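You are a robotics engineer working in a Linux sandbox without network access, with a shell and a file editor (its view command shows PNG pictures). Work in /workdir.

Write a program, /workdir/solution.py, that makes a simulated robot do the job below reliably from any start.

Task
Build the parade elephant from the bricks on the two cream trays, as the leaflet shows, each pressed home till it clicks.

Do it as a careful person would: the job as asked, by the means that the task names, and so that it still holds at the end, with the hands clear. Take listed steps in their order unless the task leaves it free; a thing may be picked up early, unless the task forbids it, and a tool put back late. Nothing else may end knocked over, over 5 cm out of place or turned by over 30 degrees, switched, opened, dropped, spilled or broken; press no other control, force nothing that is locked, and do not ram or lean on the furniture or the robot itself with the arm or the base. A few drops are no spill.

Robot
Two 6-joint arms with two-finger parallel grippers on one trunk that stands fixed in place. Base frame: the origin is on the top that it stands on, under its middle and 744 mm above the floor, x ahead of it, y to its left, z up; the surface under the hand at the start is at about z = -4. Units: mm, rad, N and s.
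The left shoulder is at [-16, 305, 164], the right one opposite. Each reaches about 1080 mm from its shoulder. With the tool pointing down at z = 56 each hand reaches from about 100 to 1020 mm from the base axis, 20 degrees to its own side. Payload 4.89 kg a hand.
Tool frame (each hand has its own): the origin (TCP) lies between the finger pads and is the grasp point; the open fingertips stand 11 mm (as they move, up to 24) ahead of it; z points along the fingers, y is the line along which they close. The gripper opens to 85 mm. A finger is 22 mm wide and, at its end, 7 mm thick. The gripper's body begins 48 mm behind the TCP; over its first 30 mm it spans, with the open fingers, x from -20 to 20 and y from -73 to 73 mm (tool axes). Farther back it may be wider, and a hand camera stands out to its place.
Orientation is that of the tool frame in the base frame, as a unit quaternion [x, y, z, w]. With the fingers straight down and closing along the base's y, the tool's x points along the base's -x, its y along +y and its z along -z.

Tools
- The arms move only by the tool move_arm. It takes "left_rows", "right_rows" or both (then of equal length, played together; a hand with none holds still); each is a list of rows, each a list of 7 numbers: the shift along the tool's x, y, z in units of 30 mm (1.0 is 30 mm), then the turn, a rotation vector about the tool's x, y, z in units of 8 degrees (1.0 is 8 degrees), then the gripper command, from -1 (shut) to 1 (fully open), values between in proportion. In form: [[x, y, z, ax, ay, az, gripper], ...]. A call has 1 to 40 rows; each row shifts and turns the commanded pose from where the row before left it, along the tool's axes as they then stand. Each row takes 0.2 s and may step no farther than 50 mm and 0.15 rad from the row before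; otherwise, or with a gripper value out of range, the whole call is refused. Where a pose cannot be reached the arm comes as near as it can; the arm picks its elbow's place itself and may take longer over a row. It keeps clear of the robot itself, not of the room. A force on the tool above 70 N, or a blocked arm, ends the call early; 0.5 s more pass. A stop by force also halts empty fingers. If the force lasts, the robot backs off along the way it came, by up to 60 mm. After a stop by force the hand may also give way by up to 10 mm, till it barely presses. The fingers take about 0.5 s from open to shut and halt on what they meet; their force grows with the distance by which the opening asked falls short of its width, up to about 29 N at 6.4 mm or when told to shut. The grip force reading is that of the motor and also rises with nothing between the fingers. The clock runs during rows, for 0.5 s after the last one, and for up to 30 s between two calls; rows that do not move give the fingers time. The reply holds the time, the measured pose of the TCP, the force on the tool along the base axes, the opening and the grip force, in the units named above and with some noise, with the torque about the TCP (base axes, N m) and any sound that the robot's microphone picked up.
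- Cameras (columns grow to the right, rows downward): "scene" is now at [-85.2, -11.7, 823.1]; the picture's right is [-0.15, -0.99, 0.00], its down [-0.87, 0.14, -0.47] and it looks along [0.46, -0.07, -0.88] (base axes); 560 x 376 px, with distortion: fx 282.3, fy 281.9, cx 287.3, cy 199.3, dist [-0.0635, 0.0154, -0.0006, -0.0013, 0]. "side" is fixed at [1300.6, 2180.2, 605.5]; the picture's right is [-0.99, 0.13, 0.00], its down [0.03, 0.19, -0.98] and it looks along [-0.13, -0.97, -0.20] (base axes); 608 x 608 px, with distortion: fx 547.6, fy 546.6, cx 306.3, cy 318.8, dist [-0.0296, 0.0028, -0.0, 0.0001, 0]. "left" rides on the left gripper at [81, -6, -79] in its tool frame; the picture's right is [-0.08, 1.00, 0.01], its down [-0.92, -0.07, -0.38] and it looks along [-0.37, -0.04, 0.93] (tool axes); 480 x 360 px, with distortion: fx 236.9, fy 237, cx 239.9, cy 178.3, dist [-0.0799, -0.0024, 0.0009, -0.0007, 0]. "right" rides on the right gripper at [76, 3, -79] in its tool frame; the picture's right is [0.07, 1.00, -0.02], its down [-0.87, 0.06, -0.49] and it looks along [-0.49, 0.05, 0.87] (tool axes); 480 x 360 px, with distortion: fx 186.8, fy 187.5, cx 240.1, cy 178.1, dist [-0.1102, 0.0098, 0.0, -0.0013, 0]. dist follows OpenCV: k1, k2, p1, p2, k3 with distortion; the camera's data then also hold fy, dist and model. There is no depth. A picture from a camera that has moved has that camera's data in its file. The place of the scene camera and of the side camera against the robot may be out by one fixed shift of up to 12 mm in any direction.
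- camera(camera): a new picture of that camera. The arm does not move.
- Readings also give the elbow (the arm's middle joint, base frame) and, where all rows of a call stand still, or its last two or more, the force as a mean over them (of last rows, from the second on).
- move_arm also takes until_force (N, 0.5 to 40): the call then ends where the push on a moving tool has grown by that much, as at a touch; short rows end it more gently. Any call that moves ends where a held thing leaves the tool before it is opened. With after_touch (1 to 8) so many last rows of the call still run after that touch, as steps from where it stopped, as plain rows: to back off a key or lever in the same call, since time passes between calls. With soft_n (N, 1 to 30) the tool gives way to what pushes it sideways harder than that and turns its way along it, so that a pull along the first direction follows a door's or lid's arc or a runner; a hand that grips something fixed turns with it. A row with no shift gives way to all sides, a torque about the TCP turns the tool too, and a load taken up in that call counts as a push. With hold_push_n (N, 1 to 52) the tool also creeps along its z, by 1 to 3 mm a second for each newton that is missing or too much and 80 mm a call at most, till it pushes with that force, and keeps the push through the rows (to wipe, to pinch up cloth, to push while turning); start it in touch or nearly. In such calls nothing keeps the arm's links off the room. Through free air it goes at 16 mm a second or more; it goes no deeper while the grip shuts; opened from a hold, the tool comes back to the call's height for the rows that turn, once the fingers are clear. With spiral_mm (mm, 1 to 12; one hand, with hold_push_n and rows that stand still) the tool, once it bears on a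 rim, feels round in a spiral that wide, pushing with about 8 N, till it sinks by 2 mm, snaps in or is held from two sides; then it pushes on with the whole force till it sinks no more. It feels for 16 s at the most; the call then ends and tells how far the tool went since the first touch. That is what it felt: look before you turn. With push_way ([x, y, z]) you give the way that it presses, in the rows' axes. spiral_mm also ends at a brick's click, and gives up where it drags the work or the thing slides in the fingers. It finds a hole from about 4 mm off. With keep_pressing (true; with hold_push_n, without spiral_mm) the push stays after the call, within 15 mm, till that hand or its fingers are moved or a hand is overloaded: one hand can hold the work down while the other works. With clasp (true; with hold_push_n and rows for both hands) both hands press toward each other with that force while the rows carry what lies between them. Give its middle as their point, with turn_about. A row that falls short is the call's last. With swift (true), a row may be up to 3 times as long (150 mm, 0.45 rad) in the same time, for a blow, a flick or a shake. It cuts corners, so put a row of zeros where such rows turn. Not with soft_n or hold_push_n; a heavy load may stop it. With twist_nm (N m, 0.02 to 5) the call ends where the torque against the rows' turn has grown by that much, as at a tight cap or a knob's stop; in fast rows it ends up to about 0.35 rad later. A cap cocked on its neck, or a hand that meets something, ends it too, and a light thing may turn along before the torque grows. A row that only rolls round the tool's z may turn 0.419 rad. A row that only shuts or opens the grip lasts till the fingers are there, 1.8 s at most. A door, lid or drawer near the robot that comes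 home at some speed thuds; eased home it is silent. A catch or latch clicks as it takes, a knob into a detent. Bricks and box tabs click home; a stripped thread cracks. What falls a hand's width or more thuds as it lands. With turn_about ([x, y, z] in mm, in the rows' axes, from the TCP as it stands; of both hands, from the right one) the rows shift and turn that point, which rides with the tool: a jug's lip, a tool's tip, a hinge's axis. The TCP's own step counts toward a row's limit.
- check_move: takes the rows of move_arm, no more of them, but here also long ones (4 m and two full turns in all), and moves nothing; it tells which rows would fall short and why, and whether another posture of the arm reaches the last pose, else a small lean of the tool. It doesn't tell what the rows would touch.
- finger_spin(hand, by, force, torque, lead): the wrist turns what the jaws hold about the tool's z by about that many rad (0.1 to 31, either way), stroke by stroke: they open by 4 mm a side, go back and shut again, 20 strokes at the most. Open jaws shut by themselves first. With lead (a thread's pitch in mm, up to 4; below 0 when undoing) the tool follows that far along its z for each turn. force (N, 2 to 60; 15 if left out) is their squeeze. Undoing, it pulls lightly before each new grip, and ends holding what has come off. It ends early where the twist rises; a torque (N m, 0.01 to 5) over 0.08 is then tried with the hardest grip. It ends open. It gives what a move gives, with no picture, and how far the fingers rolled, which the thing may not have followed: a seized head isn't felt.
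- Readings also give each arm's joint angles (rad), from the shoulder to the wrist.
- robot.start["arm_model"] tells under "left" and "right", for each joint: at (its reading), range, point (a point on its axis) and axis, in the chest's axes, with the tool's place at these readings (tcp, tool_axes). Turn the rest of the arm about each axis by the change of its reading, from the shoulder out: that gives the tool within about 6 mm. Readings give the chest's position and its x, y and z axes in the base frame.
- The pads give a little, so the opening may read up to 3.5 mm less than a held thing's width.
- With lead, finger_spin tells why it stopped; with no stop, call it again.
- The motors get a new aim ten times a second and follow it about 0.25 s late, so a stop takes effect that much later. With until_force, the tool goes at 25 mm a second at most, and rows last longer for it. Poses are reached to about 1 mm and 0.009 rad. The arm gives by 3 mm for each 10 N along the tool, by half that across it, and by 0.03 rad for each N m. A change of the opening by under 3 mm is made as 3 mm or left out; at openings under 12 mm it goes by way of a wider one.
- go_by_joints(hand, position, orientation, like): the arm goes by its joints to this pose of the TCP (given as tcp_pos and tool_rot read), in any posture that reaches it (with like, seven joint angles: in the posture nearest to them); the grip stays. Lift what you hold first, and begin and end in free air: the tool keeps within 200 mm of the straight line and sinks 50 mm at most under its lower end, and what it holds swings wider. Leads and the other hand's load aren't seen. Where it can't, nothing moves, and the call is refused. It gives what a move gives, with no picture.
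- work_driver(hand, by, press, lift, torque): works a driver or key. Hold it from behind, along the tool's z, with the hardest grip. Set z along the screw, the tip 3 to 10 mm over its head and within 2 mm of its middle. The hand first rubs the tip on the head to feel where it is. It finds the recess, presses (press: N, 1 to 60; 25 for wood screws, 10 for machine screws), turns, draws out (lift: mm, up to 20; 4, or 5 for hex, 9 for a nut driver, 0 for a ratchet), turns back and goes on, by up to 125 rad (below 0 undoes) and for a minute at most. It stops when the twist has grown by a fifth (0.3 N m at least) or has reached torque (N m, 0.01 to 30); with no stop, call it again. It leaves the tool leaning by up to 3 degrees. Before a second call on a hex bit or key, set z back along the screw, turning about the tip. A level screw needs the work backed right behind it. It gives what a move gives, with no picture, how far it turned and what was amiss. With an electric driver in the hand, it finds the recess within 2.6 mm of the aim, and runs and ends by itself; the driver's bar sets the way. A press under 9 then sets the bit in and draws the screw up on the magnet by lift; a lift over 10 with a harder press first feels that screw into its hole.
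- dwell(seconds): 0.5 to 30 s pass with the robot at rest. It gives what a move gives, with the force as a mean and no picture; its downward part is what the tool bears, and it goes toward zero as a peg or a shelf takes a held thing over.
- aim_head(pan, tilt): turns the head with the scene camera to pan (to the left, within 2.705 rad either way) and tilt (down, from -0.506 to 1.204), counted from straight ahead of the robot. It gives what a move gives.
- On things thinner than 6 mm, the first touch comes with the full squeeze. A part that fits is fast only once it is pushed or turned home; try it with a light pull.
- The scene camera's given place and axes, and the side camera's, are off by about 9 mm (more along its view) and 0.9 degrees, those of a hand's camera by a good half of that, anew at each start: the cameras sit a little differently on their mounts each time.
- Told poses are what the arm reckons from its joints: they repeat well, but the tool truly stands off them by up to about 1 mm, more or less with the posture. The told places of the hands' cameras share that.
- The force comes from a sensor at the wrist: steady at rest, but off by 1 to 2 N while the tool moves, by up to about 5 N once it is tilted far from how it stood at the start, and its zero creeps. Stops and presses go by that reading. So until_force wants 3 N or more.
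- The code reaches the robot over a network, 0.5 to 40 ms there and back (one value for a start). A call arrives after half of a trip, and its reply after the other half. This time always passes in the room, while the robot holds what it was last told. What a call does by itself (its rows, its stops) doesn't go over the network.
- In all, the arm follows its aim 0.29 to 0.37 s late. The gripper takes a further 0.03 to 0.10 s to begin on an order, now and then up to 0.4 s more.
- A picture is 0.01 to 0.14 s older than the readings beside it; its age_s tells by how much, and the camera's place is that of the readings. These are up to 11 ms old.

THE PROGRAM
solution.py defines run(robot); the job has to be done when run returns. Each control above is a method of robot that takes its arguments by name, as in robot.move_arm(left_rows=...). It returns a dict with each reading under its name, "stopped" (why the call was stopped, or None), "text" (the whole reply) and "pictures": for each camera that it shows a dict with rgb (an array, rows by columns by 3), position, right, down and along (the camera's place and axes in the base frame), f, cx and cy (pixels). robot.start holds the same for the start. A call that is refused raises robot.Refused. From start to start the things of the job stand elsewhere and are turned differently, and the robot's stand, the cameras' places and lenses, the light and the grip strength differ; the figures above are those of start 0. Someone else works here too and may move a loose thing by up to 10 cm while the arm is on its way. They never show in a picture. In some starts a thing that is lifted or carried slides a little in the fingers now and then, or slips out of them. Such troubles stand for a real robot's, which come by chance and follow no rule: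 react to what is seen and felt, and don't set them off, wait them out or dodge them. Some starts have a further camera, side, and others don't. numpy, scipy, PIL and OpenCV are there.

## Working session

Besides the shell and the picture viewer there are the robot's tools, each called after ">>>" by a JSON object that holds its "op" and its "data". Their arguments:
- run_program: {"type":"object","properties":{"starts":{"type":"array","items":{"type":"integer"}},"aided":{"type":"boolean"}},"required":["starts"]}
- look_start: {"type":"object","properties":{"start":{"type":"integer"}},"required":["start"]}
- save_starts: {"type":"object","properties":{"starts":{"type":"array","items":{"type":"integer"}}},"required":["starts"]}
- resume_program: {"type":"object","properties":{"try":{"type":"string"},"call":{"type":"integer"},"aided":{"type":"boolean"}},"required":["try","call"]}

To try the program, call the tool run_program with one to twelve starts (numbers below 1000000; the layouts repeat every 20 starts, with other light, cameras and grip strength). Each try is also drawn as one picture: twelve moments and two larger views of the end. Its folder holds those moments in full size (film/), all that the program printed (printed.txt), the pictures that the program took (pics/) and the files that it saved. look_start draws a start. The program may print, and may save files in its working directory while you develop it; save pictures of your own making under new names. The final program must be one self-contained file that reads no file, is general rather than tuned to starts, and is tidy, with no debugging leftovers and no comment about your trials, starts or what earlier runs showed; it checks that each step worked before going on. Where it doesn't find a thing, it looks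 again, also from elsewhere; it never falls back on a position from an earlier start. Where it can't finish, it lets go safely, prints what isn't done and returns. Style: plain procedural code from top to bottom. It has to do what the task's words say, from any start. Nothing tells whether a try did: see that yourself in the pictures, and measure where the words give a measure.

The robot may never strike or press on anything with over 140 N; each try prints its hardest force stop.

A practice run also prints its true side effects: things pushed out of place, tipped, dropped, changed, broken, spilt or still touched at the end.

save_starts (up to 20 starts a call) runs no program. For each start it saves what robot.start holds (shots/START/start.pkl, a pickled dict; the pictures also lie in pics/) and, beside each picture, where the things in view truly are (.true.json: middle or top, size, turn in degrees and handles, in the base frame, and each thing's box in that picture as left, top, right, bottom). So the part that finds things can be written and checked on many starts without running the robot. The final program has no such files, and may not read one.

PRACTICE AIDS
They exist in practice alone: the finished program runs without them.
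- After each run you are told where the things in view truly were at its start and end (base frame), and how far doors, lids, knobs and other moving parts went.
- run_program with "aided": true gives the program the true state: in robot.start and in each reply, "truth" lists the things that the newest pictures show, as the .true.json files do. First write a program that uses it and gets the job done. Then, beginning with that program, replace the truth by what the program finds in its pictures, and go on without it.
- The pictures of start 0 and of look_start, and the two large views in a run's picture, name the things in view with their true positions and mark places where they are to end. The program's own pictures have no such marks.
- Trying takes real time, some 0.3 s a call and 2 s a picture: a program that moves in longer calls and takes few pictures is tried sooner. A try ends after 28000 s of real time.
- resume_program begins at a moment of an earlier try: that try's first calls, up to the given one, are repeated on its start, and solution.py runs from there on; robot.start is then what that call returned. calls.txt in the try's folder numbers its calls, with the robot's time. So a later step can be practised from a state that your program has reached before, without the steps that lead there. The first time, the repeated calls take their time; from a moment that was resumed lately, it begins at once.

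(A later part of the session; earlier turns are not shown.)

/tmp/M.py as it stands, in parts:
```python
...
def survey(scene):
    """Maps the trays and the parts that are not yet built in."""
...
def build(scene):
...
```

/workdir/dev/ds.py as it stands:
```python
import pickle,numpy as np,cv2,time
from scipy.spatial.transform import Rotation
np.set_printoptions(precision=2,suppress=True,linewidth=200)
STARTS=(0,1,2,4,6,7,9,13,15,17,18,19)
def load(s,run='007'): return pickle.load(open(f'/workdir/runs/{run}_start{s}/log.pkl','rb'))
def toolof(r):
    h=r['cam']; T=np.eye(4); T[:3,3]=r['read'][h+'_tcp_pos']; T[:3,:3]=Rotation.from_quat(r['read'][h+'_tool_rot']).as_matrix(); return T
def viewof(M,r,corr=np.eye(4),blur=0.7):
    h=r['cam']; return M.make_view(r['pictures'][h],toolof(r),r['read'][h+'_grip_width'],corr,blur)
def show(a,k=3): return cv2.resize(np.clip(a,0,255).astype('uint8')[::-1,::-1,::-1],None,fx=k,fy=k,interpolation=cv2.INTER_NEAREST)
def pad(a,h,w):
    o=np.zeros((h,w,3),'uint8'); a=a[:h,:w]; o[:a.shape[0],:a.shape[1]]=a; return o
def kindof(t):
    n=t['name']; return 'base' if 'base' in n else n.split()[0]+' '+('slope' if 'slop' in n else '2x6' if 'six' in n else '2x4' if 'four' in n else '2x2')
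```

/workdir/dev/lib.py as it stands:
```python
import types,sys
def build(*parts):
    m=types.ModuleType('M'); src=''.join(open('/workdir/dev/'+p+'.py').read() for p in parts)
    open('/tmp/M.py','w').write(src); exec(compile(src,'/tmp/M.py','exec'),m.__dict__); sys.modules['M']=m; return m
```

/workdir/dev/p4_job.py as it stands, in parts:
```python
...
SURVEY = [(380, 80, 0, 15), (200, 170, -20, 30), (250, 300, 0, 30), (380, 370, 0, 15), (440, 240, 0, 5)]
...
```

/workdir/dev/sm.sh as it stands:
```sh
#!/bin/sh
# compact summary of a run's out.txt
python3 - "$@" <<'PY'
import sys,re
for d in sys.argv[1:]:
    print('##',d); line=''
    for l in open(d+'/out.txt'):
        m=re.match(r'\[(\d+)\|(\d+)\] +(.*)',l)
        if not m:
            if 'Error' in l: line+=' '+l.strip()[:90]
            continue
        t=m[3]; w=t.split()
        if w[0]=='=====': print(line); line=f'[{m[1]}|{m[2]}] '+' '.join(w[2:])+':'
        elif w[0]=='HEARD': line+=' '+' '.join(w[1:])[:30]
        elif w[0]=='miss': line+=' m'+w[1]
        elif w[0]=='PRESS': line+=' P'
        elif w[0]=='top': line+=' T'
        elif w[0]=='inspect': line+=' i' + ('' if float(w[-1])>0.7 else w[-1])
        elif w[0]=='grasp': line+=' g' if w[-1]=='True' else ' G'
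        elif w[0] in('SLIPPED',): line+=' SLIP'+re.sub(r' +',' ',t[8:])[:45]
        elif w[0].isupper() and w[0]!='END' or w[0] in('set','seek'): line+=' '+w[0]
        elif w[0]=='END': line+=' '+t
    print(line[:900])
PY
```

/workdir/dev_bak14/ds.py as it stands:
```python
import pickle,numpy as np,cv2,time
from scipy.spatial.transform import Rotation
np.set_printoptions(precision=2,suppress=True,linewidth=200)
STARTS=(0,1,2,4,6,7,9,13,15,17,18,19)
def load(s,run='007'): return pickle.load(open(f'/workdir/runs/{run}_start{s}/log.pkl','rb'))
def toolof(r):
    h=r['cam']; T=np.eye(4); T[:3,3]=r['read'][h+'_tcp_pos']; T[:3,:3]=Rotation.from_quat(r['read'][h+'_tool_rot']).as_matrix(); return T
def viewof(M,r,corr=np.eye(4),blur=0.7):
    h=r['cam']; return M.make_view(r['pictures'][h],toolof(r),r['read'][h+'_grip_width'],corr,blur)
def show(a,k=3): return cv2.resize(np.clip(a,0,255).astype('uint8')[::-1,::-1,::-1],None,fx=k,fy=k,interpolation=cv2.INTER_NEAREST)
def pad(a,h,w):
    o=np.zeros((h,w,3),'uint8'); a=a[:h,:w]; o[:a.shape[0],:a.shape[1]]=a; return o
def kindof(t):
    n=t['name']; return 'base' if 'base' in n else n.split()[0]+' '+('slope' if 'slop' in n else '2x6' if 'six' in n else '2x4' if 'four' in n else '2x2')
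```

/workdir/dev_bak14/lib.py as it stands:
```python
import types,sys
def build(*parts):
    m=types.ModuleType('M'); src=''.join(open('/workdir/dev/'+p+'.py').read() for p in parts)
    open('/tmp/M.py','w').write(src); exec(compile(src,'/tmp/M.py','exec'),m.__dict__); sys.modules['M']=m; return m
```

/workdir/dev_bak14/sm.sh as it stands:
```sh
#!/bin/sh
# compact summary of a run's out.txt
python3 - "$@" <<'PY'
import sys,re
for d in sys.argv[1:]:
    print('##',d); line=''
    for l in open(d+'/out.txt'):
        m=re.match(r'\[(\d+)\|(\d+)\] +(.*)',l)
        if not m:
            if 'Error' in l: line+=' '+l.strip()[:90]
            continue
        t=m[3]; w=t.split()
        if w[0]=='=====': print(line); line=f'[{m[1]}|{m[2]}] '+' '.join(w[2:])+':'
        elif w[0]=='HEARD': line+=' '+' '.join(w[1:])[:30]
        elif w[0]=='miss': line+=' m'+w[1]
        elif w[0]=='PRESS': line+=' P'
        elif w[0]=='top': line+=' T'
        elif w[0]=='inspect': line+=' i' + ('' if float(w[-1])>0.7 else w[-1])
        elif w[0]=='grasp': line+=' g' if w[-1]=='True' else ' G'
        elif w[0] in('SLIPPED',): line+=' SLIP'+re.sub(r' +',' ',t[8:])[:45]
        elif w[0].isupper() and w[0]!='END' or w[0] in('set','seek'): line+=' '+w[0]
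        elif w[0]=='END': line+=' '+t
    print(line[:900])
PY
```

>>> {"op": "run_program", "data": {"starts": [3,5,8,10,11,20], "aided": true}}

```text
start 3: the program ran to its end; ended at 1107 s after 753 calls; force stops 0; side effects: none; picture: runs/017_start3/film.png
truly, at the start (base frame, mm): green base plate middle [383.0, -132.0, -3.0], turned 178.0 degrees; grey two-by-two brick middle [356.0, 217.0, 8.0], turned 58.0 degrees; grey two-by-two brick middle [479.0, 47.0, 8.0], turned -25.0 degrees; grey two-by-two brick middle [280.0, -375.0, 8.0], turned -70.0 degrees; grey two-by-two brick middle [374.0, 288.0, 8.0], turned -10.0 degrees; grey two-by-two brick middle [331.0, -408.0, 8.0], turned -77.0 degrees; grey two-by-two brick middle [380.0, 93.0, 8.0], turned 141.0 degrees; grey two-by-six brick middle [364.0, -283.0, 8.0], turned 84.0 degrees; grey two-by-two brick middle [199.0, 113.0, 4.0], turned -110.0 degrees; red two-by-four brick middle [396.0, -405.0, 8.0], turned -156.0 degrees; grey two-by-two sloped brick middle [241.0, -434.0, 8.0], turned -40.0 degrees; grey two-by-four brick middle [487.0, 232.0, 8.0], turned -84.0 degrees; pink two-by-two sloped brick middle [514.0, 139.0, 8.0], turned 175.0 degrees; pink two-by-two sloped brick middle [335.0, -465.0, 8.0], turned -103.0 degrees; grey two-by-two sloped brick middle [428.0, -261.0, 8.0], turned -114.0 degrees; yellow two-by-two brick middle [331.0, 121.0, 8.0], turned 133.0 degrees
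truly, at the end (base frame, mm): green base plate middle [386.0, -129.0, -3.0], turned 173.0 degrees; grey two-by-two brick middle [338.0, -124.0, 29.0], turned 83.0 degrees; grey two-by-two brick middle [338.0, -124.0, 10.0], turned -7.0 degrees; grey two-by-two brick middle [449.0, -137.0, 29.0], turned -97.0 degrees; grey two-by-two brick middle [449.0, -137.0, 10.0], turned -97.0 degrees; grey two-by-two brick middle [402.0, -131.0, 29.0], turned -97.0 degrees; grey two-by-two brick middle [402.0, -131.0, 10.0], turned 173.0 degrees; grey two-by-six brick middle [370.0, -128.0, 49.0], turned -7.0 degrees; grey two-by-two brick middle [449.0, -137.0, 49.0], turned -97.0 degrees; red two-by-four brick middle [370.0, -128.0, 68.0], turned -97.0 degrees; grey two-by-two sloped brick middle [450.0, -137.0, 87.0], turned -7.0 degrees; grey two-by-four brick middle [434.0, -135.0, 68.0], turned -7.0 degrees; pink two-by-two sloped brick middle [420.0, -117.0, 87.0], turned 83.0 degrees; pink two-by-two sloped brick middle [416.0, -149.0, 87.0], turned -97.0 degrees; grey two-by-two sloped brick middle [338.0, -124.0, 68.0], turned 173.0 degrees; yellow two-by-two brick middle [370.0, -128.0, 87.0], turned 83.0 degrees

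start 5: the program ran to its end; ended at 1153 s after 687 calls; force stops 0; side effects: none; picture: runs/017_start5/film.png
truly, at the start (base frame, mm): green base plate middle [332.0, -112.0, -1.0], turned 105.0 degrees; grey two-by-two brick middle [243.0, 280.0, 9.0], turned 19.0 degrees; grey two-by-two brick middle [451.0, -444.0, 9.0], turned -116.0 degrees; grey two-by-two brick middle [250.0, -257.0, 9.0], turned -1.0 degrees; grey two-by-two brick middle [365.0, 175.0, 9.0], turned -107.0 degrees; grey two-by-two brick middle [444.0, -277.0, 9.0], turned -22.0 degrees; grey two-by-two brick middle [446.0, 244.0, 9.0], turned 127.0 degrees; grey two-by-six brick middle [378.0, -277.0, 9.0], turned -89.0 degrees; grey two-by-two brick middle [101.0, 111.0, 5.0], turned -137.0 degrees; red two-by-four brick middle [436.0, 182.0, 9.0], turned 141.0 degrees; grey two-by-two sloped brick middle [334.0, -449.0, 9.0], turned -136.0 degrees; grey two-by-four brick middle [293.0, -288.0, 9.0], turned -129.0 degrees; pink two-by-two sloped brick middle [227.0, 219.0, 9.0], turned -95.0 degrees; pink two-by-two sloped brick middle [299.0, 83.0, 9.0], turned 94.0 degrees; grey two-by-two sloped brick middle [347.0, 118.0, 9.0], turned 72.0 degrees; yellow two-by-two brick middle [249.0, -381.0, 9.0], turned 5.0 degrees
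truly, at the end (base frame, mm): green base plate middle [330.0, -112.0, -1.0], turned 107.0 degrees; grey two-by-two brick middle [312.0, -51.0, 50.0], turned -73.0 degrees; grey two-by-two brick middle [344.0, -158.0, 11.0], turned 17.0 degrees; grey two-by-two brick middle [326.0, -97.0, 31.0], turned 17.0 degrees; grey two-by-two brick middle [344.0, -158.0, 31.0], turned -163.0 degrees; grey two-by-two brick middle [312.0, -51.0, 11.0], turned 107.0 degrees; grey two-by-two brick middle [325.0, -97.0, 11.0], turned 17.0 degrees; grey two-by-six brick middle [335.0, -127.0, 50.0], turned 107.0 degrees; grey two-by-two brick middle [312.0, -51.0, 31.0], turned -163.0 degrees; red two-by-four brick middle [335.0, -127.0, 69.0], turned -163.0 degrees; grey two-by-two sloped brick middle [312.0, -51.0, 88.0], turned 107.0 degrees; grey two-by-four brick middle [317.0, -66.0, 69.0], turned -73.0 degrees; pink two-by-two sloped brick middle [337.0, -77.0, 88.0], turned 17.0 degrees; pink two-by-two sloped brick middle [306.0, -86.0, 88.0], turned -163.0 degrees; grey two-by-two sloped brick middle [344.0, -158.0, 69.0], turned -73.0 degrees; yellow two-by-two brick middle [335.0, -127.0, 88.0], turned 107.0 degrees

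start 8: the program ran to its end; ended at 1191 s after 707 calls; force stops 0; side effects: none; picture: runs/017_start8/film.png
truly, at the start (base frame, mm): green base plate middle [438.0, -3.0, 3.0], turned -73.0 degrees; grey two-by-two brick middle [298.0, 347.0, 14.0], turned 9.0 degrees; grey two-by-two brick middle [218.0, -241.0, 14.0], turned -144.0 degrees; grey two-by-two brick middle [222.0, -175.0, 14.0], turned 94.0 degrees; grey two-by-two brick middle [496.0, 275.0, 14.0], turned -61.0 degrees; grey two-by-two brick middle [411.0, -193.0, 14.0], turned 131.0 degrees; grey two-by-two brick middle [371.0, 280.0, 14.0], turned -32.0 degrees; grey two-by-six brick middle [359.0, -195.0, 14.0], turned 85.0 degrees; grey two-by-two brick middle [196.0, 156.0, 10.0], turned 146.0 degrees; red two-by-four brick middle [462.0, 214.0, 14.0], turned -114.0 degrees; grey two-by-two sloped brick middle [394.0, 188.0, 14.0], turned -147.0 degrees; grey two-by-four brick middle [289.0, -180.0, 14.0], turned -61.0 degrees; pink two-by-two sloped brick middle [364.0, -290.0, 14.0], turned -32.0 degrees; pink two-by-two sloped brick middle [429.0, 322.0, 14.0], turned 117.0 degrees; grey two-by-two sloped brick middle [488.0, 363.0, 14.0], turned -106.0 degrees; yellow two-by-two brick middle [420.0, -299.0, 14.0], turned -83.0 degrees
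truly, at the end (base frame, mm): green base plate middle [440.0, 4.0, 3.0], turned -74.0 degrees; grey two-by-two brick middle [453.0, -42.0, 35.0], turned -74.0 degrees; grey two-by-two brick middle [422.0, 66.0, 35.0], turned -74.0 degrees; grey two-by-two brick middle [435.0, 20.0, 35.0], turned -164.0 degrees; grey two-by-two brick middle [453.0, -42.0, 16.0], turned -164.0 degrees; grey two-by-two brick middle [435.0, 20.0, 16.0], turned -74.0 degrees; grey two-by-two brick middle [422.0, 66.0, 16.0], turned -74.0 degrees; grey two-by-six brick middle [444.0, -11.0, 54.0], turned 106.0 degrees; grey two-by-two brick middle [423.0, 66.0, 54.0], turned 106.0 degrees; red two-by-four brick middle [444.0, -11.0, 74.0], turned -164.0 degrees; grey two-by-two sloped brick middle [453.0, -42.0, 74.0], turned -74.0 degrees; grey two-by-four brick middle [427.0, 51.0, 74.0], turned 106.0 degrees; pink two-by-two sloped brick middle [416.0, 31.0, 93.0], turned -164.0 degrees; pink two-by-two sloped brick middle [447.0, 40.0, 93.0], turned 16.0 degrees; grey two-by-two sloped brick middle [423.0, 66.0, 93.0], turned 106.0 degrees; yellow two-by-two brick middle [444.0, -11.0, 93.0], turned 16.0 degrees

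start 10: the program ran to its end; ended at 1100 s after 687 calls; force stops 0; side effects: none; picture: runs/017_start10/film.png
truly, at the start (base frame, mm): green base plate middle [391.0, -33.0, -3.0], turned -164.0 degrees; grey two-by-two brick middle [298.0, 279.0, 7.0], turned -130.0 degrees; grey two-by-two brick middle [434.0, -168.0, 7.0], turned 11.0 degrees; grey two-by-two brick middle [283.0, -207.0, 7.0], turned 27.0 degrees; grey two-by-two brick middle [390.0, 238.0, 7.0], turned -161.0 degrees; grey two-by-two brick middle [488.0, -173.0, 7.0], turned -85.0 degrees; grey two-by-two brick middle [359.0, -337.0, 7.0], turned -76.0 degrees; grey two-by-six brick middle [434.0, -342.0, 7.0], turned 36.0 degrees; grey two-by-two brick middle [153.0, 115.0, 3.0], turned -135.0 degrees; red two-by-four brick middle [430.0, 295.0, 7.0], turned 19.0 degrees; grey two-by-two sloped brick middle [434.0, 159.0, 7.0], turned 66.0 degrees; grey two-by-four brick middle [360.0, -186.0, 7.0], turned 111.0 degrees; pink two-by-two sloped brick middle [499.0, -246.0, 7.0], turned -173.0 degrees; pink two-by-two sloped brick middle [355.0, 195.0, 7.0], turned 139.0 degrees; grey two-by-two sloped brick middle [472.0, 243.0, 7.0], turned 128.0 degrees; yellow two-by-two brick middle [263.0, 330.0, 7.0], turned 60.0 degrees
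truly, at the end (base frame, mm): green base plate middle [393.0, -34.0, -3.0], turned -165.0 degrees; grey two-by-two brick middle [408.0, -30.0, 29.0], turned -75.0 degrees; grey two-by-two brick middle [408.0, -30.0, 10.0], turned 15.0 degrees; grey two-by-two brick middle [455.0, -17.0, 29.0], turned 15.0 degrees; grey two-by-two brick middle [455.0, -17.0, 10.0], turned -165.0 degrees; grey two-by-two brick middle [346.0, -46.0, 10.0], turned -75.0 degrees; grey two-by-two brick middle [347.0, -46.0, 29.0], turned -75.0 degrees; grey two-by-six brick middle [377.0, -38.0, 48.0], turned 15.0 degrees; grey two-by-two brick middle [455.0, -18.0, 48.0], turned -75.0 degrees; red two-by-four brick middle [378.0, -38.0, 67.0], turned -75.0 degrees; grey two-by-two sloped brick middle [455.0, -18.0, 87.0], turned 15.0 degrees; grey two-by-four brick middle [439.0, -22.0, 67.0], turned -165.0 degrees; pink two-by-two sloped brick middle [428.0, -41.0, 86.0], turned -75.0 degrees; pink two-by-two sloped brick middle [420.0, -10.0, 87.0], turned 105.0 degrees; grey two-by-two sloped brick middle [347.0, -46.0, 67.0], turned -165.0 degrees; yellow two-by-two brick middle [378.0, -38.0, 87.0], turned 105.0 degrees

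start 11: the program ran to its end; ended at 1015 s after 689 calls; force stops 0; side effects: none; picture: runs/017_start11/film.png
truly, at the start (base frame, mm): green base plate middle [303.0, -45.0, -3.0], turned -168.0 degrees; grey two-by-two brick middle [245.0, 129.0, 7.0], turned 155.0 degrees; grey two-by-two brick middle [389.0, 295.0, 7.0], turned 61.0 degrees; grey two-by-two brick middle [415.0, -273.0, 7.0], turned -43.0 degrees; grey two-by-two brick middle [414.0, 167.0, 7.0], turned 36.0 degrees; grey two-by-two brick middle [463.0, 304.0, 7.0], turned -122.0 degrees; grey two-by-two brick middle [361.0, 344.0, 7.0], turned -80.0 degrees; grey two-by-six brick middle [360.0, -212.0, 7.0], turned 73.0 degrees; grey two-by-two brick middle [160.0, 201.0, 3.0], turned -75.0 degrees; red two-by-four brick middle [300.0, -289.0, 7.0], turned -96.0 degrees; grey two-by-two sloped brick middle [235.0, -189.0, 7.0], turned 118.0 degrees; grey two-by-four brick middle [345.0, 256.0, 7.0], turned -62.0 degrees; pink two-by-two sloped brick middle [474.0, 145.0, 7.0], turned 4.0 degrees; pink two-by-two sloped brick middle [325.0, -362.0, 7.0], turned -60.0 degrees; grey two-by-two sloped brick middle [217.0, -305.0, 7.0], turned 169.0 degrees; yellow two-by-two brick middle [295.0, -167.0, 7.0], turned -97.0 degrees
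truly, at the end (base frame, mm): green base plate middle [301.0, -49.0, -3.0], turned -167.0 degrees; grey two-by-two brick middle [364.0, -34.0, 29.0], turned -167.0 degrees; grey two-by-two brick middle [317.0, -45.0, 9.0], turned 103.0 degrees; grey two-by-two brick middle [255.0, -60.0, 29.0], turned 13.0 degrees; grey two-by-two brick middle [317.0, -45.0, 29.0], turned 13.0 degrees; grey two-by-two brick middle [255.0, -60.0, 9.0], turned -77.0 degrees; grey two-by-two brick middle [364.0, -34.0, 9.0], turned 13.0 degrees; grey two-by-six brick middle [286.0, -53.0, 48.0], turned 13.0 degrees; grey two-by-two brick middle [364.0, -34.0, 48.0], turned -77.0 degrees; red two-by-four brick middle [286.0, -53.0, 67.0], turned -77.0 degrees; grey two-by-two sloped brick middle [255.0, -60.0, 67.0], turned -167.0 degrees; grey two-by-four brick middle [348.0, -38.0, 67.0], turned 13.0 degrees; pink two-by-two sloped brick middle [336.0, -57.0, 86.0], turned -77.0 degrees; pink two-by-two sloped brick middle [329.0, -26.0, 86.0], turned 103.0 degrees; grey two-by-two sloped brick middle [364.0, -35.0, 86.0], turned 13.0 degrees; yellow two-by-two brick middle [286.0, -53.0, 86.0], turned -167.0 degrees

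start 20: the program ran to its end; ended at 1224 s after 723 calls; force stops 0; side effects: none; picture: runs/017_start20/film.png
truly, at the start (base frame, mm): green base plate middle [304.0, -105.0, 1.0], turned -11.0 degrees; grey two-by-two brick middle [223.0, 271.0, 12.0], turned 7.0 degrees; grey two-by-two brick middle [436.0, 178.0, 12.0], turned 153.0 degrees; grey two-by-two brick middle [203.0, -395.0, 12.0], turned -5.0 degrees; grey two-by-two brick middle [363.0, 72.0, 12.0], turned -31.0 degrees; grey two-by-two brick middle [431.0, -382.0, 12.0], turned 32.0 degrees; grey two-by-two brick middle [341.0, 289.0, 12.0], turned -154.0 degrees; grey two-by-six brick middle [379.0, -464.0, 12.0], turned 112.0 degrees; grey two-by-two brick middle [42.0, 73.0, 8.0], turned -4.0 degrees; red two-by-four brick middle [335.0, -281.0, 12.0], turned 37.0 degrees; grey two-by-two sloped brick middle [217.0, -317.0, 12.0], turned -179.0 degrees; grey two-by-four brick middle [434.0, 263.0, 12.0], turned -174.0 degrees; pink two-by-two sloped brick middle [242.0, -434.0, 12.0], turned -135.0 degrees; pink two-by-two sloped brick middle [361.0, -352.0, 12.0], turned -4.0 degrees; grey two-by-two sloped brick middle [237.0, 131.0, 12.0], turned 128.0 degrees; yellow two-by-two brick middle [351.0, 147.0, 12.0], turned -8.0 degrees
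truly, at the end (base frame, mm): green base plate middle [302.0, -106.0, 1.0], turned -12.0 degrees; grey two-by-two brick middle [286.0, -103.0, 33.0], turned -13.0 degrees; grey two-by-two brick middle [349.0, -117.0, 14.0], turned 168.0 degrees; grey two-by-two brick middle [239.0, -93.0, 33.0], turned -13.0 degrees; grey two-by-two brick middle [239.0, -93.0, 14.0], turned -12.0 degrees; grey two-by-two brick middle [286.0, -103.0, 14.0], turned -12.0 degrees; grey two-by-two brick middle [349.0, -117.0, 33.0], turned -102.0 degrees; grey two-by-six brick middle [317.0, -110.0, 53.0], turned 168.0 degrees; grey two-by-two brick middle [239.0, -93.0, 53.0], turned 78.0 degrees; red two-by-four brick middle [317.0, -110.0, 72.0], turned 78.0 degrees; grey two-by-two sloped brick middle [239.0, -93.0, 91.0], turned 167.0 degrees; grey two-by-four brick middle [255.0, -96.0, 72.0], turned 168.0 degrees; pink two-by-two sloped brick middle [267.0, -115.0, 91.0], turned -103.0 degrees; pink two-by-two sloped brick middle [274.0, -84.0, 91.0], turned 78.0 degrees; grey two-by-two sloped brick middle [349.0, -117.0, 72.0], turned -13.0 degrees; yellow two-by-two brick middle [317.0, -110.0, 91.0], turned -102.0 degrees
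```

```bash
cd /workdir && cat > dev/odd.sh <<'E'
#!/bin/sh
# only the unusual lines of sm.sh
/workdir/dev/sm.sh "$@" | grep -vE "^\[[0-9|]+\] [a-z0-9 -]+: (i )+(G set i )?g (m[0-9.]+ )+click P( T)*$" | grep -v "^ seek seek SURVEY$"
E
chmod +x dev/odd.sh; dev/odd.sh runs/017_*; cat runs/017_*/printed.txt; python3 - <<'E'
import re,glob,numpy as np
for run in ('016','017'):
    W=[];D=[];H=[]
    for d in glob.glob(f'/workdir/runs/{run}_*'):
        first=False
        for l in open(d+'/out.txt'):
            if ' top ' in l:
                W.append(float(l.split()[-2])); first=True
                H.append(float(re.search(r'\[([^|\]]*)\] [\d.]+ -?\d+$',l)[1].split()[2]))
            m=re.search(r'  plate \[(.*?)\]',l)
            if m and first: D.append(np.hypot(*map(float,m[1].split()[:2]))); first=False
    print(run,np.percentile(W,[0,5,50,95,100]),np.percentile(D,[50,80,90,95,100]),np.percentile(H,[0,5,50,95,100]))
E
```

```text
## runs/017_start10
 seek seek seek seek SURVEY
[42|204] grey 2x2 1 0 1: i g m0.78 P m0.24 click P T
[52|265] grey 2x2 4 0 2: i0.24 FALLEN i0.33 SURVEY i g m0.65 P m0.31 click P T
[108|607] red plate 2 0 5: i g SLIP[-2.43 0.69 2.83 0. -2.66 0.07] 0.68 m0.94 m0.39 P T T T T T i0.55 FALLEN i i g m0.70 click P T END time 1100.20 cpu 101.82
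## runs/017_start11
[39|191] grey 2x2 1 0 1: i g m0.64 P m0.12 click P T
[70|458] grey slope -3 0 3: i g SLIP[-1.5 0.47 1.51 0. 0.72 0. ] 0.51 m0.24 click P T
[96|647] red plate 2 0 5: i g m0.99 m0.92 P m0.31 P click P T END time 1015.10 cpu 81.65
## runs/017_start20
[22|82] grey 2x2 -3 0 0: i g ELSEWHERE seek m0.48 click P T
[28|114] grey 2x2 1 0 0: i g SLIP[ 0.35 -0.86 3.41 -0.02 -0.83 0.4 ] 0.71 m0.30 click P T
[32|142] grey 2x2 4 0 0: i0.18 FALLEN i0.38 SURVEY i g m0.57 click P T
[53|239] grey 2x2 1 0 1: i i G set i g SLIP[-0.07 -0.04 4.2 -0. 0.42 0.21] 0.60 m0.54 click P T
[79|418] grey 2x4 3 0 3: i g SLIP[-0.47 -0.09 1.93 0.07 -0.47 0.47] 0.60 m0.46 click P T T
[98|547] yellow 2x2 -1 0 4: i g SLIP[ 0.02 -0.2 2.55 0. 0.45 0.5 ] 0.64 m0.74 click P T
[114|693] red plate 2 0 5: i g m0.10 click P T END time 1223.50 cpu 155.23
## runs/017_start3
[70|393] grey slope -3 0 3: i G NOT i g m0.75 click P T
[88|597] grey slope 4 0 4: i0.27 FALLEN i0.44 SURVEY i g m0.93 m0.87 click P T
[111|713] red plate 2 0 5: i g m0.41 P m0.60 P m0.61 click P T END time 1106.70 cpu 100.41
## runs/017_start5
[40|200] grey 2x2 1 0 1: i i0.69 FALLEN i0.50 SURVEY i g m0.14 click P T
[57|271] grey 2x2 4 0 1: i G NOT i g m0.31 click P T
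[63|306] grey 2x2 4 0 2: i0.17 FALLEN i0.51 SURVEY i g m0.14 click P T
[79|372] grey 2x6 -1 0 2: i g m0.75 P m0.30 click P T T
[102|525] pink slope 2 1 4: i0.18 FALLEN i G NOT i g m0.58 click P T
[123|657] red plate 2 0 5: i g m0.47 click P T END time 1152.90 cpu 153.72
## runs/017_start8
[33|145] grey 2x2 4 0 0: i i0.17 FALLEN i0.31 SURVEY i g m0.48 click P T
[50|216] grey 2x2 -3 0 1: i0.23 FALLEN i0.45 SURVEY i0.24 FALLEN i0.63 G NOT i g m0.39 P click P T
[74|324] grey 2x2 4 0 1: i g SLIP[-1.11 0.51 3.2 -0. -2.57 0.05] 0.73 m0.56 click P T
[78|354] grey 2x2 4 0 2: SURVEY i g m0.66 click P T
[96|443] red 2x4 -1 0 3: i g m0.60 P m0.29 click P T
[132|677] red plate 2 0 5: i g m0.07 click P T END time 1190.50 cpu 144.10
016 [ 3.6    7.925 12.3   18.77  22.4  ] [1.13504464 1.8744866  2.35352503 3.42632808 9.04524184] [-0.45 -0.28  0.06  0.37  0.67]
017 [0. 0. 0. 0. 0.] [0.84770278 1.46877497 1.84403113 2.25234878 4.78013598] [-3.93  -0.145  0.37   0.63   0.82 ]
```

```bash
cd /workdir && awk '/===== 9 red plate/,/END/' runs/017_start10/out.txt | cut -c1-170; for s in 3 5 8; do echo "## $s"; grep -B6 -A2 "NOT TAKEN" runs/017_start$s/out.txt | cut -c1-170; done; head -12 runs/017_start10/out.txt | cut -c1-170
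```

```text
[108|607] ===== 9 red plate 2 0 5
[109|612] inspect red plate [251.6  212.72  14.44] 0.85
[109|613] grasp (0, 0, 1.2, 5, 0, np.float64(7.3)) True
[110|615]   pre [ 0.14  0.15 -0.   -0.    0.    0.32] 0.84
[110|618]   gripped 31.60 [-0.04 -0.24  0.31 -0.   -0.    0.19]
[111|622]   held [-0.03  0.51  0.01  0.   -0.    0.06] 0.63
[111|622]      slip [-2.43  0.69  2.83  0.   -2.66  0.07] 0.68
[111|622]   SLIPPED [-2.43  0.69  2.83  0.   -2.66  0.07] 0.68
[111|622]   plate [ 0.36 -0.05  0.48] 0.82
[111|626]   touch [-0.12 -0.01  2.48] 0 [0.4 0.1 1.1]
[112|627]   held [ 0.62 -0.36  0.01  0.01 -0.   -0.15] 0.68
[112|627]      slip [ 0.2  -0.32  0.52  0.01 -0.19 -0.12] 0.68
[112|627]   plate [ 0.05 -0.06 -0.04] 0.80
[112|627]   miss 0.94 [-0.79 -0.29  3.22] True
[112|629]   touch [-0.17  0.47  3.02] 0 [-0.1  0.   1.3]
[113|630]   plate [0.03 0.21 0.05] 0.79
[113|630]   miss 0.39 [-0.2   0.23  3.2 ] True
[113|631]   PRESS red plate (0, 0) [ 0.07 -0.09  2.  ] 0 [0.1 0.1 1.8]
[114|632]   held [ 0.3  -0.37 -0.    0.01 -0.15 -0.21] 0.62
[114|632]      slip [ 0.15 -0.33 -0.08  0.01 -2.62 -0.16] 0.65
[114|632]   plate [ 0.03 -0.23 -0.03] 0.79
[114|632]   seen after [0.37 0.15 2.  ]
[114|638]   top 0 0 [ 0.04 -0.69 -3.63  0.13 -0.1  -0.18] 0.00 0
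[114|641]   top 0 -5 [ 0.52 -0.24 -3.83  0.06 -0.45  0.16] 0.00 0
[114|644]   top 0 5 [-0.05 -0.62 -3.73  0.1   0.13  0.27] 0.00 0
[114|647]   top 0 0 [-0.51  0.2  -3.93  0.1   0.13 -0.3 ] 0.00 0
[114|650]   top 0 0 [ 0.18 -0.03 -3.93 -0.33 -0.16  0.16] 0.00 0
[115|654] inspect red plate [425.62 -24.5   16.11] 0.55
[116|657] FALLEN red plate [422.33 -26.71 100.52] [-0.03  0.05  1.  ] 0.86
[116|657] inspect red plate [422.18 -26.83 106.38] 0.85
[117|662] inspect red plate [422.07 -26.33 105.68] 0.87
[117|663] grasp (270, 0, 1.2, 5, 0, np.float64(5.7)) True
[118|665]   pre [ 0.12  0.01 -0.   -0.   -0.    0.33] 0.86
[118|668]   gripped 31.60 [0.54 0.18 0.07 0.11 0.02 0.16]
[119|672]   held [-0.21 -0.15  0.01  0.01  0.05 -0.11] 0.70
[119|672]      slip [-2.94  0.3   3.4   0.   -1.44 -0.06] 0.73
[119|672]   plate [ 0.07  0.01 -0.63] 0.85
[119|676]   touch [-0.22  0.48  4.39] 0 [ 0.2 -0.6  3.8]
[120|677]   plate [ 0.11 -0.08 -0.06] 0.82
[120|677]   miss 0.70 [-0.34  0.59  4.39] True
[120|678] HEARD click
[120|678]   PRESS red plate (0, 0) [-0.49  0.58  3.9 ] 1 [ 0.  -0.3  0.8]
[120|684]   top 0 0 [-0.37  0.43  0.23  0.01 -0.11  0.05] 0.00 1
[120|687] END time 1100.20 cpu 101.82
## 3
[70|389]   top -24 0 [-0.08 -0.48  0.32  0.45 -0.25  0.06] 0.00 1
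[70|392]   top 16 0 [-0.32 -0.59  0.22  0.01  0.11  0.06] 0.00 1
[70|393] ===== 6 grey slope -3 0 3
[71|398] inspect grey slope [ 240.25 -433.83  -40.75] 0.85
[71|488] grasp (270, 0, 1.2, 5, -25, np.float64(12.1)) False
[72|490]   pre [-1.75 -2.11  0.   -0.    0.    3.  ] 0.26
[72|490]   NOT TAKEN [-10.48   0.09 -22.43   0.11   0.13   0.09]
[73|494] inspect grey slope [ 428.05 -261.02 -113.99] 0.74
[73|495] grasp (180, 0, 6.5, 5, 0, np.float64(11.1)) True
## 5
[57|270]   top 0 0 [-0.08 -0.21  0.58  0.16  0.02 -0.35] 0.00 1
[57|271] ===== 3 grey 2x2 4 0 1
[58|276] inspect grey 2x2 [243.33 279.92 109.45] 0.78
[58|276]   beside pink slope [226.94 218.92 -95.1 ] 0.87
[58|277] grasp (180, 0, 6.5, 5, 15, np.float64(4.3)) False
[59|279]   pre [ 1.24  1.6   0.    0.   -0.    1.42] 0.10
[59|279]   NOT TAKEN [  7.27  -0.07 -24.54  -0.02  -0.08   0.16]
[60|283] inspect grey 2x2 [101.25 110.85  43.03] 0.74
[60|284] grasp (270, 0, 6.5, 5, 0, np.float64(13.6)) True
--
[103|528] inspect pink slope [300.01  71.73 -57.57] 0.18
[103|528]   beside red plate [236.95  85.15  85.6 ] 0.87
[104|531] FALLEN pink slope [299.22  80.87  -0.28] [-0.04  0.81 -0.59] 0.78
[104|531] inspect pink slope [299.57  73.62  48.53] 0.78
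[104|532] grasp (180, 0, np.float64(11.800000000000004), 5, 15, np.float64(9.1)) False
[105|534]   pre [ 0.82  0.89 -0.   -0.   -0.    2.2 ] 0.74
[105|535]   NOT TAKEN [-1.31  0.69 -4.46  0.08 -0.04 -0.35]
[106|539] inspect pink slope [298.88  82.88  93.89] 0.83
[106|540] grasp (180, 0, 6.5, 5, 0, np.float64(14.7)) True
## 8
[62|256] SURVEY [('grey 2x6', [358.0, -194.0]), ('grey 2x4', [288.0, -179.0]), ('orange plate', [302.0, -328.0]), ('red 2x4', [461.0, 214.0]), ('grey 2x2', [220.0, -174.0
[63|259] inspect grey slope [ 581.99   71.56 -135.96] 0.24
[64|262] FALLEN grey slope [590.18  82.5   -7.48] [ 1.    0.01 -0.08] 0.63
[64|262] inspect grey slope [ 581.25   82.45 -110.38] 0.63
[64|263] grasp (90, 0, np.float64(11.800000000000004), 5, 0, np.float64(45.8)) False
[65|265]   pre [-1.85  0.18  0.    0.   -0.   -1.3 ] 0.29
[65|265]   NOT TAKEN [  9.47  -1.82 -23.37  -0.06  -0.13  -0.38]
[66|269] inspect grey 2x2 [297.96 346.99   7.96] 0.80
[66|270] grasp (0, 0, 6.5, 5, 0, np.float64(11.0)) True
[1|7] seek plate [387.7  -35.32  -4.35   0.07   0.68  15.2 ] 0.70
[6|22] calib 5 0.08 [391.62 -32.92  -8.52   0.     0.    15.86]
[6|26] calibrated [-1.41 -0.74  4.67 -0.65  0.53 -0.46] -7.92 0.65
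[7|31] seek plate [391.22 -27.06 -21.99  -1.28  -0.66  16.12] 0.61
[8|34] seek plate [390.56 -27.91 -21.62  -3.31   0.26  16.06] 0.62
[9|37] seek plate [391.83 -26.88 -22.35  -1.    -1.31  15.94] 0.69
[14|52] calib 5 0.11 [391.49 -32.59  -7.66   0.     0.    15.38]
[14|56] calibrated [-5.18  1.6  -9.65 -0.14  0.    0.5 ] -7.76 1.00
[24|88] SURVEY [('grey 2x6', [434.0, -344.0]), ('grey 2x4', [360.0, -184.0]), ('orange plate', [378.0, -266.0]), ('red 2x4', [432.0, 296.0]), ('grey 2x2', [282.0, -206.0]
[24|88] ===== 2 grey 2x2 -3 0 0
[25|93]   beside grey 2x2 [ 434.32 -168.21   10.77] 0.87
[25|93] inspect grey 2x2 [ 488.15 -173.04    4.67] 0.87
```

```bash
cd /workdir && cat dev/t9.py; grep -E "SURVEY|inspect|FALLEN|=====" runs/017_start8/out.txt | head -32 | sed "s/\.0//g; s/'//g" | cut -c1-520
```

```text
import sys; sys.path.insert(0,'/workdir/dev')
import lib; M=lib.build('p1_model','p2_find')
from M import *
from ds import *
L=pickle.load(open(sys.argv[1]+'/log.pkl','rb')); first=int(sys.argv[2]); side=-1 if L[first]['cam']=='right' else 1
table=float([l for l in open(sys.argv[1]+'/out.txt') if 'calibrated' in l][0].split()[-2])
V=[viewof(M,r,r['corr'],r['blur']) for r in L[first:first+5]]
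col,known=top_view(V,table+13); tray=find_tray(col,known,side)
cream=np.median(col[known&(tray_depth(tray,GRID)>10)],0)
E=colour_evidence(col,cream)
sl=(slice(10,320),slice(60,360) if side<0 else slice(340,640))
a=show(np.exp(col)[sl],2); b=show(np.dstack([E['grey'][sl]*255]*3),2)
cv2.imwrite('/tmp/a.png',np.hstack([a,b]))
[22|82] SURVEY [(grey 2x6, [358, -194]), (grey 2x4, [288, -178]), (orange plate, [300, -328]), (red 2x4, [464, 212]), (grey 2x2, [220, -174]), (grey 2x2, [216, -240]), (grey 2x2, [410, -192]), (grey 2x2, [298, 346]), (grey 2x2, [370, 280]), (grey 2x2, [496, 274]), (grey 2x2, [394, 186]), (grey 2x2, [490, 364]), (grey 2x2, [388, -178]), (pink slope, [364, -290]), (pink slope, [434, 314]), (red plate, [332, 212]), (yellow 2x2, [420, -300])]
[22|82] ===== 2 grey 2x2 -3 0 0
[23|85] inspect grey 2x2 [495.95 274.49  28.63] 0.86
[28|114] ===== 2 grey 2x2 1 0 0
[29|117] inspect grey slope [ 487.8   362.77 -105.85] 0.83
[30|122] inspect grey 2x2 [ 410.78 -192.67   41.35] 0.83
[33|145] ===== 2 grey 2x2 4 0 0
[34|150] inspect grey slope [ 394.16  187.68 -147.63] 0.88
[35|155] inspect grey slope [ 385.44 -177.81   57.61] 0.17
[36|158] FALLEN grey slope [ 380.89 -165.19   11.95] [ 0.99  0.12 -0.11] 0.31
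[36|158] inspect grey slope [ 3725 -166.29   91.45] 0.31
[46|190] SURVEY [(grey 2x6, [358, -194]), (grey 2x4, [288, -178]), (orange plate, [302, -328]), (red 2x4, [461, 214]), (grey 2x2, [220, -174]), (grey 2x2, [216, -240]), (grey 2x2, [296, 346]), (grey 2x2, [370, 280]), (grey slope, [394, 188]), (grey slope, [488, 363]), (grey 2x2, [336, -188]), (pink slope, [364, -290]), (pink slope, [432, 316]), (red plate, [332, 212]), (yellow 2x2, [420, -300])]
[47|193] inspect grey 2x2 [371.34 280.27  58.14] 0.81
[50|216] ===== 3 grey 2x2 -3 0 1
[51|221] inspect grey slope [ 336.28 -191.26  145.76] 0.23
[52|224] FALLEN grey slope [ 3328 -202.61   17.98] [ 0.97 -0.18 -0.14] 0.45
[52|224] inspect grey slope [ 323.36 -2011  106.88] 0.45
[62|256] SURVEY [(grey 2x6, [358, -194]), (grey 2x4, [288, -179]), (orange plate, [302, -328]), (red 2x4, [461, 214]), (grey 2x2, [220, -174]), (grey 2x2, [216, -240]), (grey 2x2, [298, 346]), (grey slope, [394, 188]), (grey slope, [488, 363]), (grey 2x2, [576, 72]), (pink slope, [364, -290]), (pink slope, [430, 321]), (red plate, [332, 212]), (yellow 2x2, [420, -300])]
[63|259] inspect grey slope [ 581.99   71.56 -135.96] 0.24
[64|262] FALLEN grey slope [590.18  82.5   -7.48] [ 1.    01 -08] 0.63
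[64|262] inspect grey slope [ 581.25   82.45 -110.38] 0.63
[66|269] inspect grey 2x2 [297.96 346.99   7.96] 0.80
[70|296] ===== 3 grey 2x2 1 0 1
[71|301] inspect grey 2x2 [ 221.25 -174.5     4.38] 0.81
[74|324] ===== 3 grey 2x2 4 0 1
[75|327] inspect grey 2x2 [ 217.69 -240.57   36.48] 0.81
[78|354] ===== 4 grey 2x2 4 0 2
[88|386] SURVEY [(grey 2x6, [358, -194]), (grey 2x4, [288, -179]), (orange plate, [300, -330]), (red 2x4, [461, 214]), (grey slope, [394, 188]), (grey slope, [488, 363]), (grey 2x2, [194, 154]), (pink slope, [364, -290]), (pink slope, [430, 321]), (red plate, [332, 212]), (yellow 2x2, [420, -300])]
[89|389] inspect grey 2x2 [195.7  155.5   55.57] 0.77
[92|412] ===== 4 grey 2x6 -1 0 2
[93|417] inspect grey 2x6 [ 3587 -194.21   85.72] 0.79
[96|443] ===== 5 red 2x4 -1 0 3
```

```bash
cd /workdir && rm -f /tmp/a.png; python3 dev/t9.py runs/017_start8 17
```

```text
(no output)
```

View /tmp/a.png

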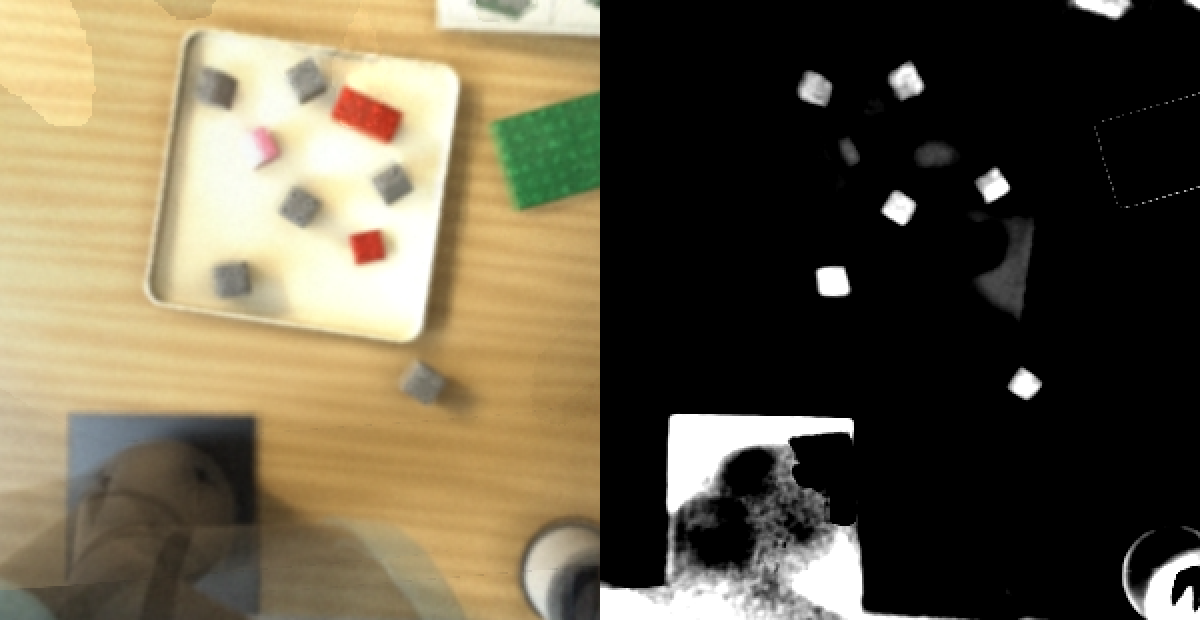

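```bash
cd /workdir && rm -f /tmp/a.png; python3 dev/t9.py runs/017_start8 12
```

```text
(no output)
```

View /tmp/a.png

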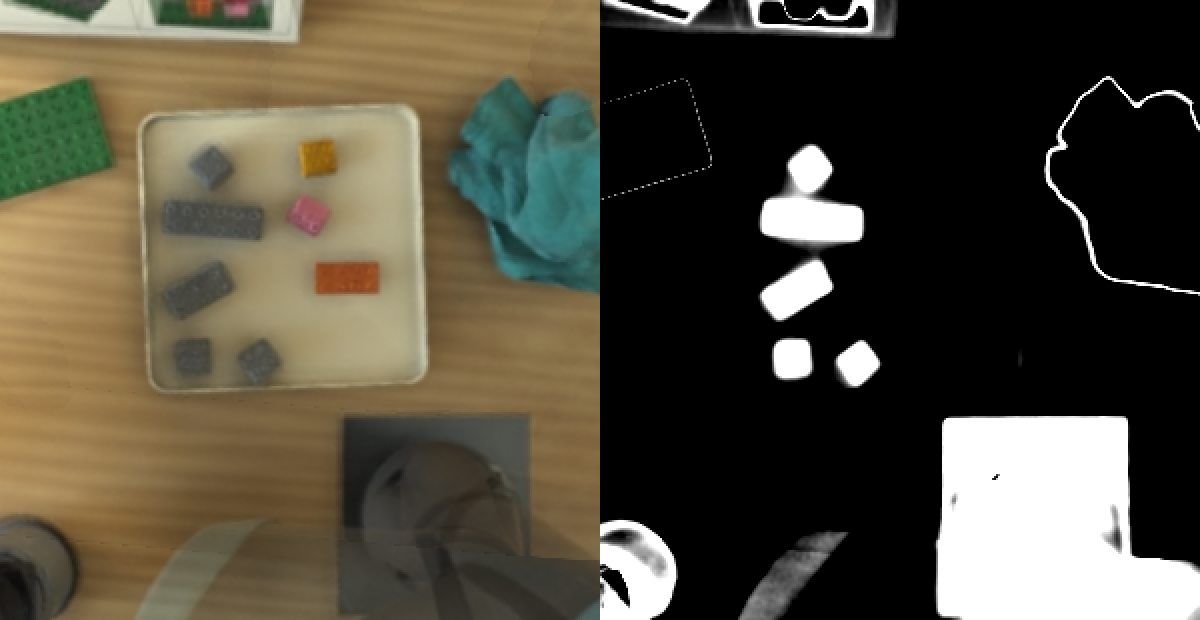

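```bash
cd /workdir && cat > dev/t14.py <<'E'
# offline survey: t14.py RUN... ; prints candidates with scores against the truth
import sys,re; sys.path.insert(0,'/workdir/dev')
import lib; M=lib.build('p1_model','p2_find','p3_move','p4_job')
from M import *
from ds import *
M.say=lambda *a:None; M.take_turn=lambda s,a:s.update(table=a['table']); M.go=lambda *a:True
_br=M.best_rectangles
def br(e,l,w,c,o=0.0):
    r=_br(e,l,w,c+2,o)
    if l<150: print('   ',l,w,' '.join('%s%.2f'%('| ' if i==c else '',s)+('' if 0.6<s and i<c else str(p.astype(int).tolist())) for i,(s,p,y) in enumerate(r)))
    return r[:c]
M.best_rectangles=br
for d in sys.argv[1:]:
    print(d)
    L=pickle.load(open(d+'/log.pkl','rb')); S=pickle.load(open(d+'/states.pkl','rb')); sc=pickle.loads(S[min(S)])
    n=int(re.search(r'\[(\d+)\|\d+\] SURVEY',open(d+'/out.txt').read())[1])
    it=iter(L[n-10:n]); 
    def lk(arm):
        r=next(it); return viewof(M,r,r['corr'],r['blur'])
    M.look=lk; sc['surveys']=0; sc['loose']=[]
    M.survey(sc)
E
python3 dev/t14.py runs/017_start8 runs/017_start5 runs/017_start10 runs/016_start7 runs/016_start6 runs/016_start19
```

```text
runs/017_start8
    98.0 34.0 0.88 | 0.76[386, -178] 0.68[284, -170]
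    66.0 34.0 0.95 | 0.66[402, -188] 0.56[214, -174]
    66.0 34.0 0.75 | 0.45[464, 212] 0.39[302, -302]
    66.0 34.0 0.73 | 0.39[474, 236] 0.36[454, 188]
    34.0 34.0 0.93 0.91 0.80 0.70 0.58[370, 280] 0.57[496, 274] 0.53[394, 186] 0.48[490, 364] 0.30[388, -178] | 0.25[194, 154] 0.18[294, 176]
    34.0 34.0 0.91 0.38[434, 314] | 0.09[378, -268] 0.08[350, -312]
    34.0 34.0 0.66 | 0.00[334, 186] 0.00[328, 346]
    34.0 34.0 0.79 | 0.03[420, -274] 0.03[446, -298]
runs/017_start5
    98.0 34.0 0.96 | 0.69[378, -250] 0.68[276, -264]
    66.0 34.0 0.92 | 0.58[448, -442] 0.57[452, -276]
    66.0 34.0 0.84 | 0.44[344, -380] 0.43[320, -334]
    66.0 34.0 0.93 | 0.49[460, 166] 0.48[418, 198]
    34.0 34.0 0.92 0.91 0.91 0.90 0.88 0.85 0.82 0.77 0.58[102, 112] | 0.30[12, -94] 0.17[274, -264]
    34.0 34.0 0.82 0.62 | 0.09[252, 224] 0.06[202, 234]
    34.0 34.0 0.78 | 0.03[240, 112] 0.01[264, 86]
    34.0 34.0 0.81 | 0.05[246, -356] 0.02[248, -408]
runs/017_start10
    98.0 34.0 0.91 | 0.61[412, -358] 0.61[360, -184]
    66.0 34.0 0.89 | 0.52[454, -170] 0.51[276, -194]
    66.0 34.0 0.74 | 0.39[404, -268] 0.38[352, -264]
    66.0 34.0 0.90 | 0.48[408, 286] 0.45[456, 306]
    34.0 34.0 0.90 0.88 0.85 0.83 0.83 0.82 0.80 0.80 0.67 | 0.26[28, -174] 0.14[494, 230]
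    34.0 34.0 0.91 0.87 | 0.12[526, -244] 0.09[476, -256]
    34.0 34.0 0.75 | 0.01[276, 222] 0.01[250, 238]
    34.0 34.0 0.81 | 0.03[286, 320] 0.03[276, 352]
runs/016_start7
    98.0 34.0 0.94 | 0.67[262, -406] 0.63[320, -392]
    66.0 34.0 0.86 | 0.58[240, -428] 0.54[206, -284]
    66.0 34.0 0.77 | 0.40[280, -346] 0.40[284, -294]
    66.0 34.0 0.89 | 0.48[278, -194] 0.46[282, -246]
    34.0 34.0 0.92 0.91 0.90 0.88 0.84 0.83 0.82 0.79 0.62 | 0.32[38, -188] 0.17[18, -170]
    34.0 34.0 0.93 0.88 | 0.13[442, 334] 0.12[406, 370]
    34.0 34.0 0.64 | 0.03[432, 134] 0.01[428, 162]
    34.0 34.0 0.76 | 0.03[220, -374] 0.00[224, -418]
runs/016_start6
    98.0 34.0 0.94 | 0.64[384, -250] 0.62[340, -222]
    66.0 34.0 0.91 | 0.54[162, 136] 0.53[182, 310]
    66.0 34.0 0.76 | 0.41[288, -288] 0.38[292, -340]
    66.0 34.0 0.91 | 0.48[190, -268] 0.46[242, -260]
    34.0 34.0 0.93 0.91 0.90 0.88 0.87 0.87 0.86 0.78 0.59[78, 250] | 0.17[136, 334] 0.14[154, 366]
    34.0 34.0 0.95 0.92 | 0.08[192, -318] 0.08[206, -352]
    34.0 34.0 0.75 | 0.02[164, 174] 0.01[196, 164]
    34.0 34.0 0.82 | 0.03[200, 222] 0.03[214, 256]
runs/016_start19
    98.0 34.0 0.94 | 0.75[192, -448] 0.70[462, 224]
    66.0 34.0 0.94 | 0.62[190, -466] 0.60[262, 252]
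    66.0 34.0 0.82 | 0.44[380, -260] 0.41[432, -264]
    66.0 34.0 0.86 | 0.46[250, -332] 0.44[278, -288]
    34.0 34.0 0.93 0.92 0.91 0.90 0.89 0.87 0.79 0.61 0.60 | 0.28[16, -86] 0.28[190, -454]
    34.0 34.0 0.89 0.88 | 0.14[344, -466] 0.10[344, -414]
    34.0 34.0 0.74 | 0.04[276, 78] 0.00[276, 26]
    34.0 34.0 0.88 | 0.08[452, 88] 0.06[472, 40]
```

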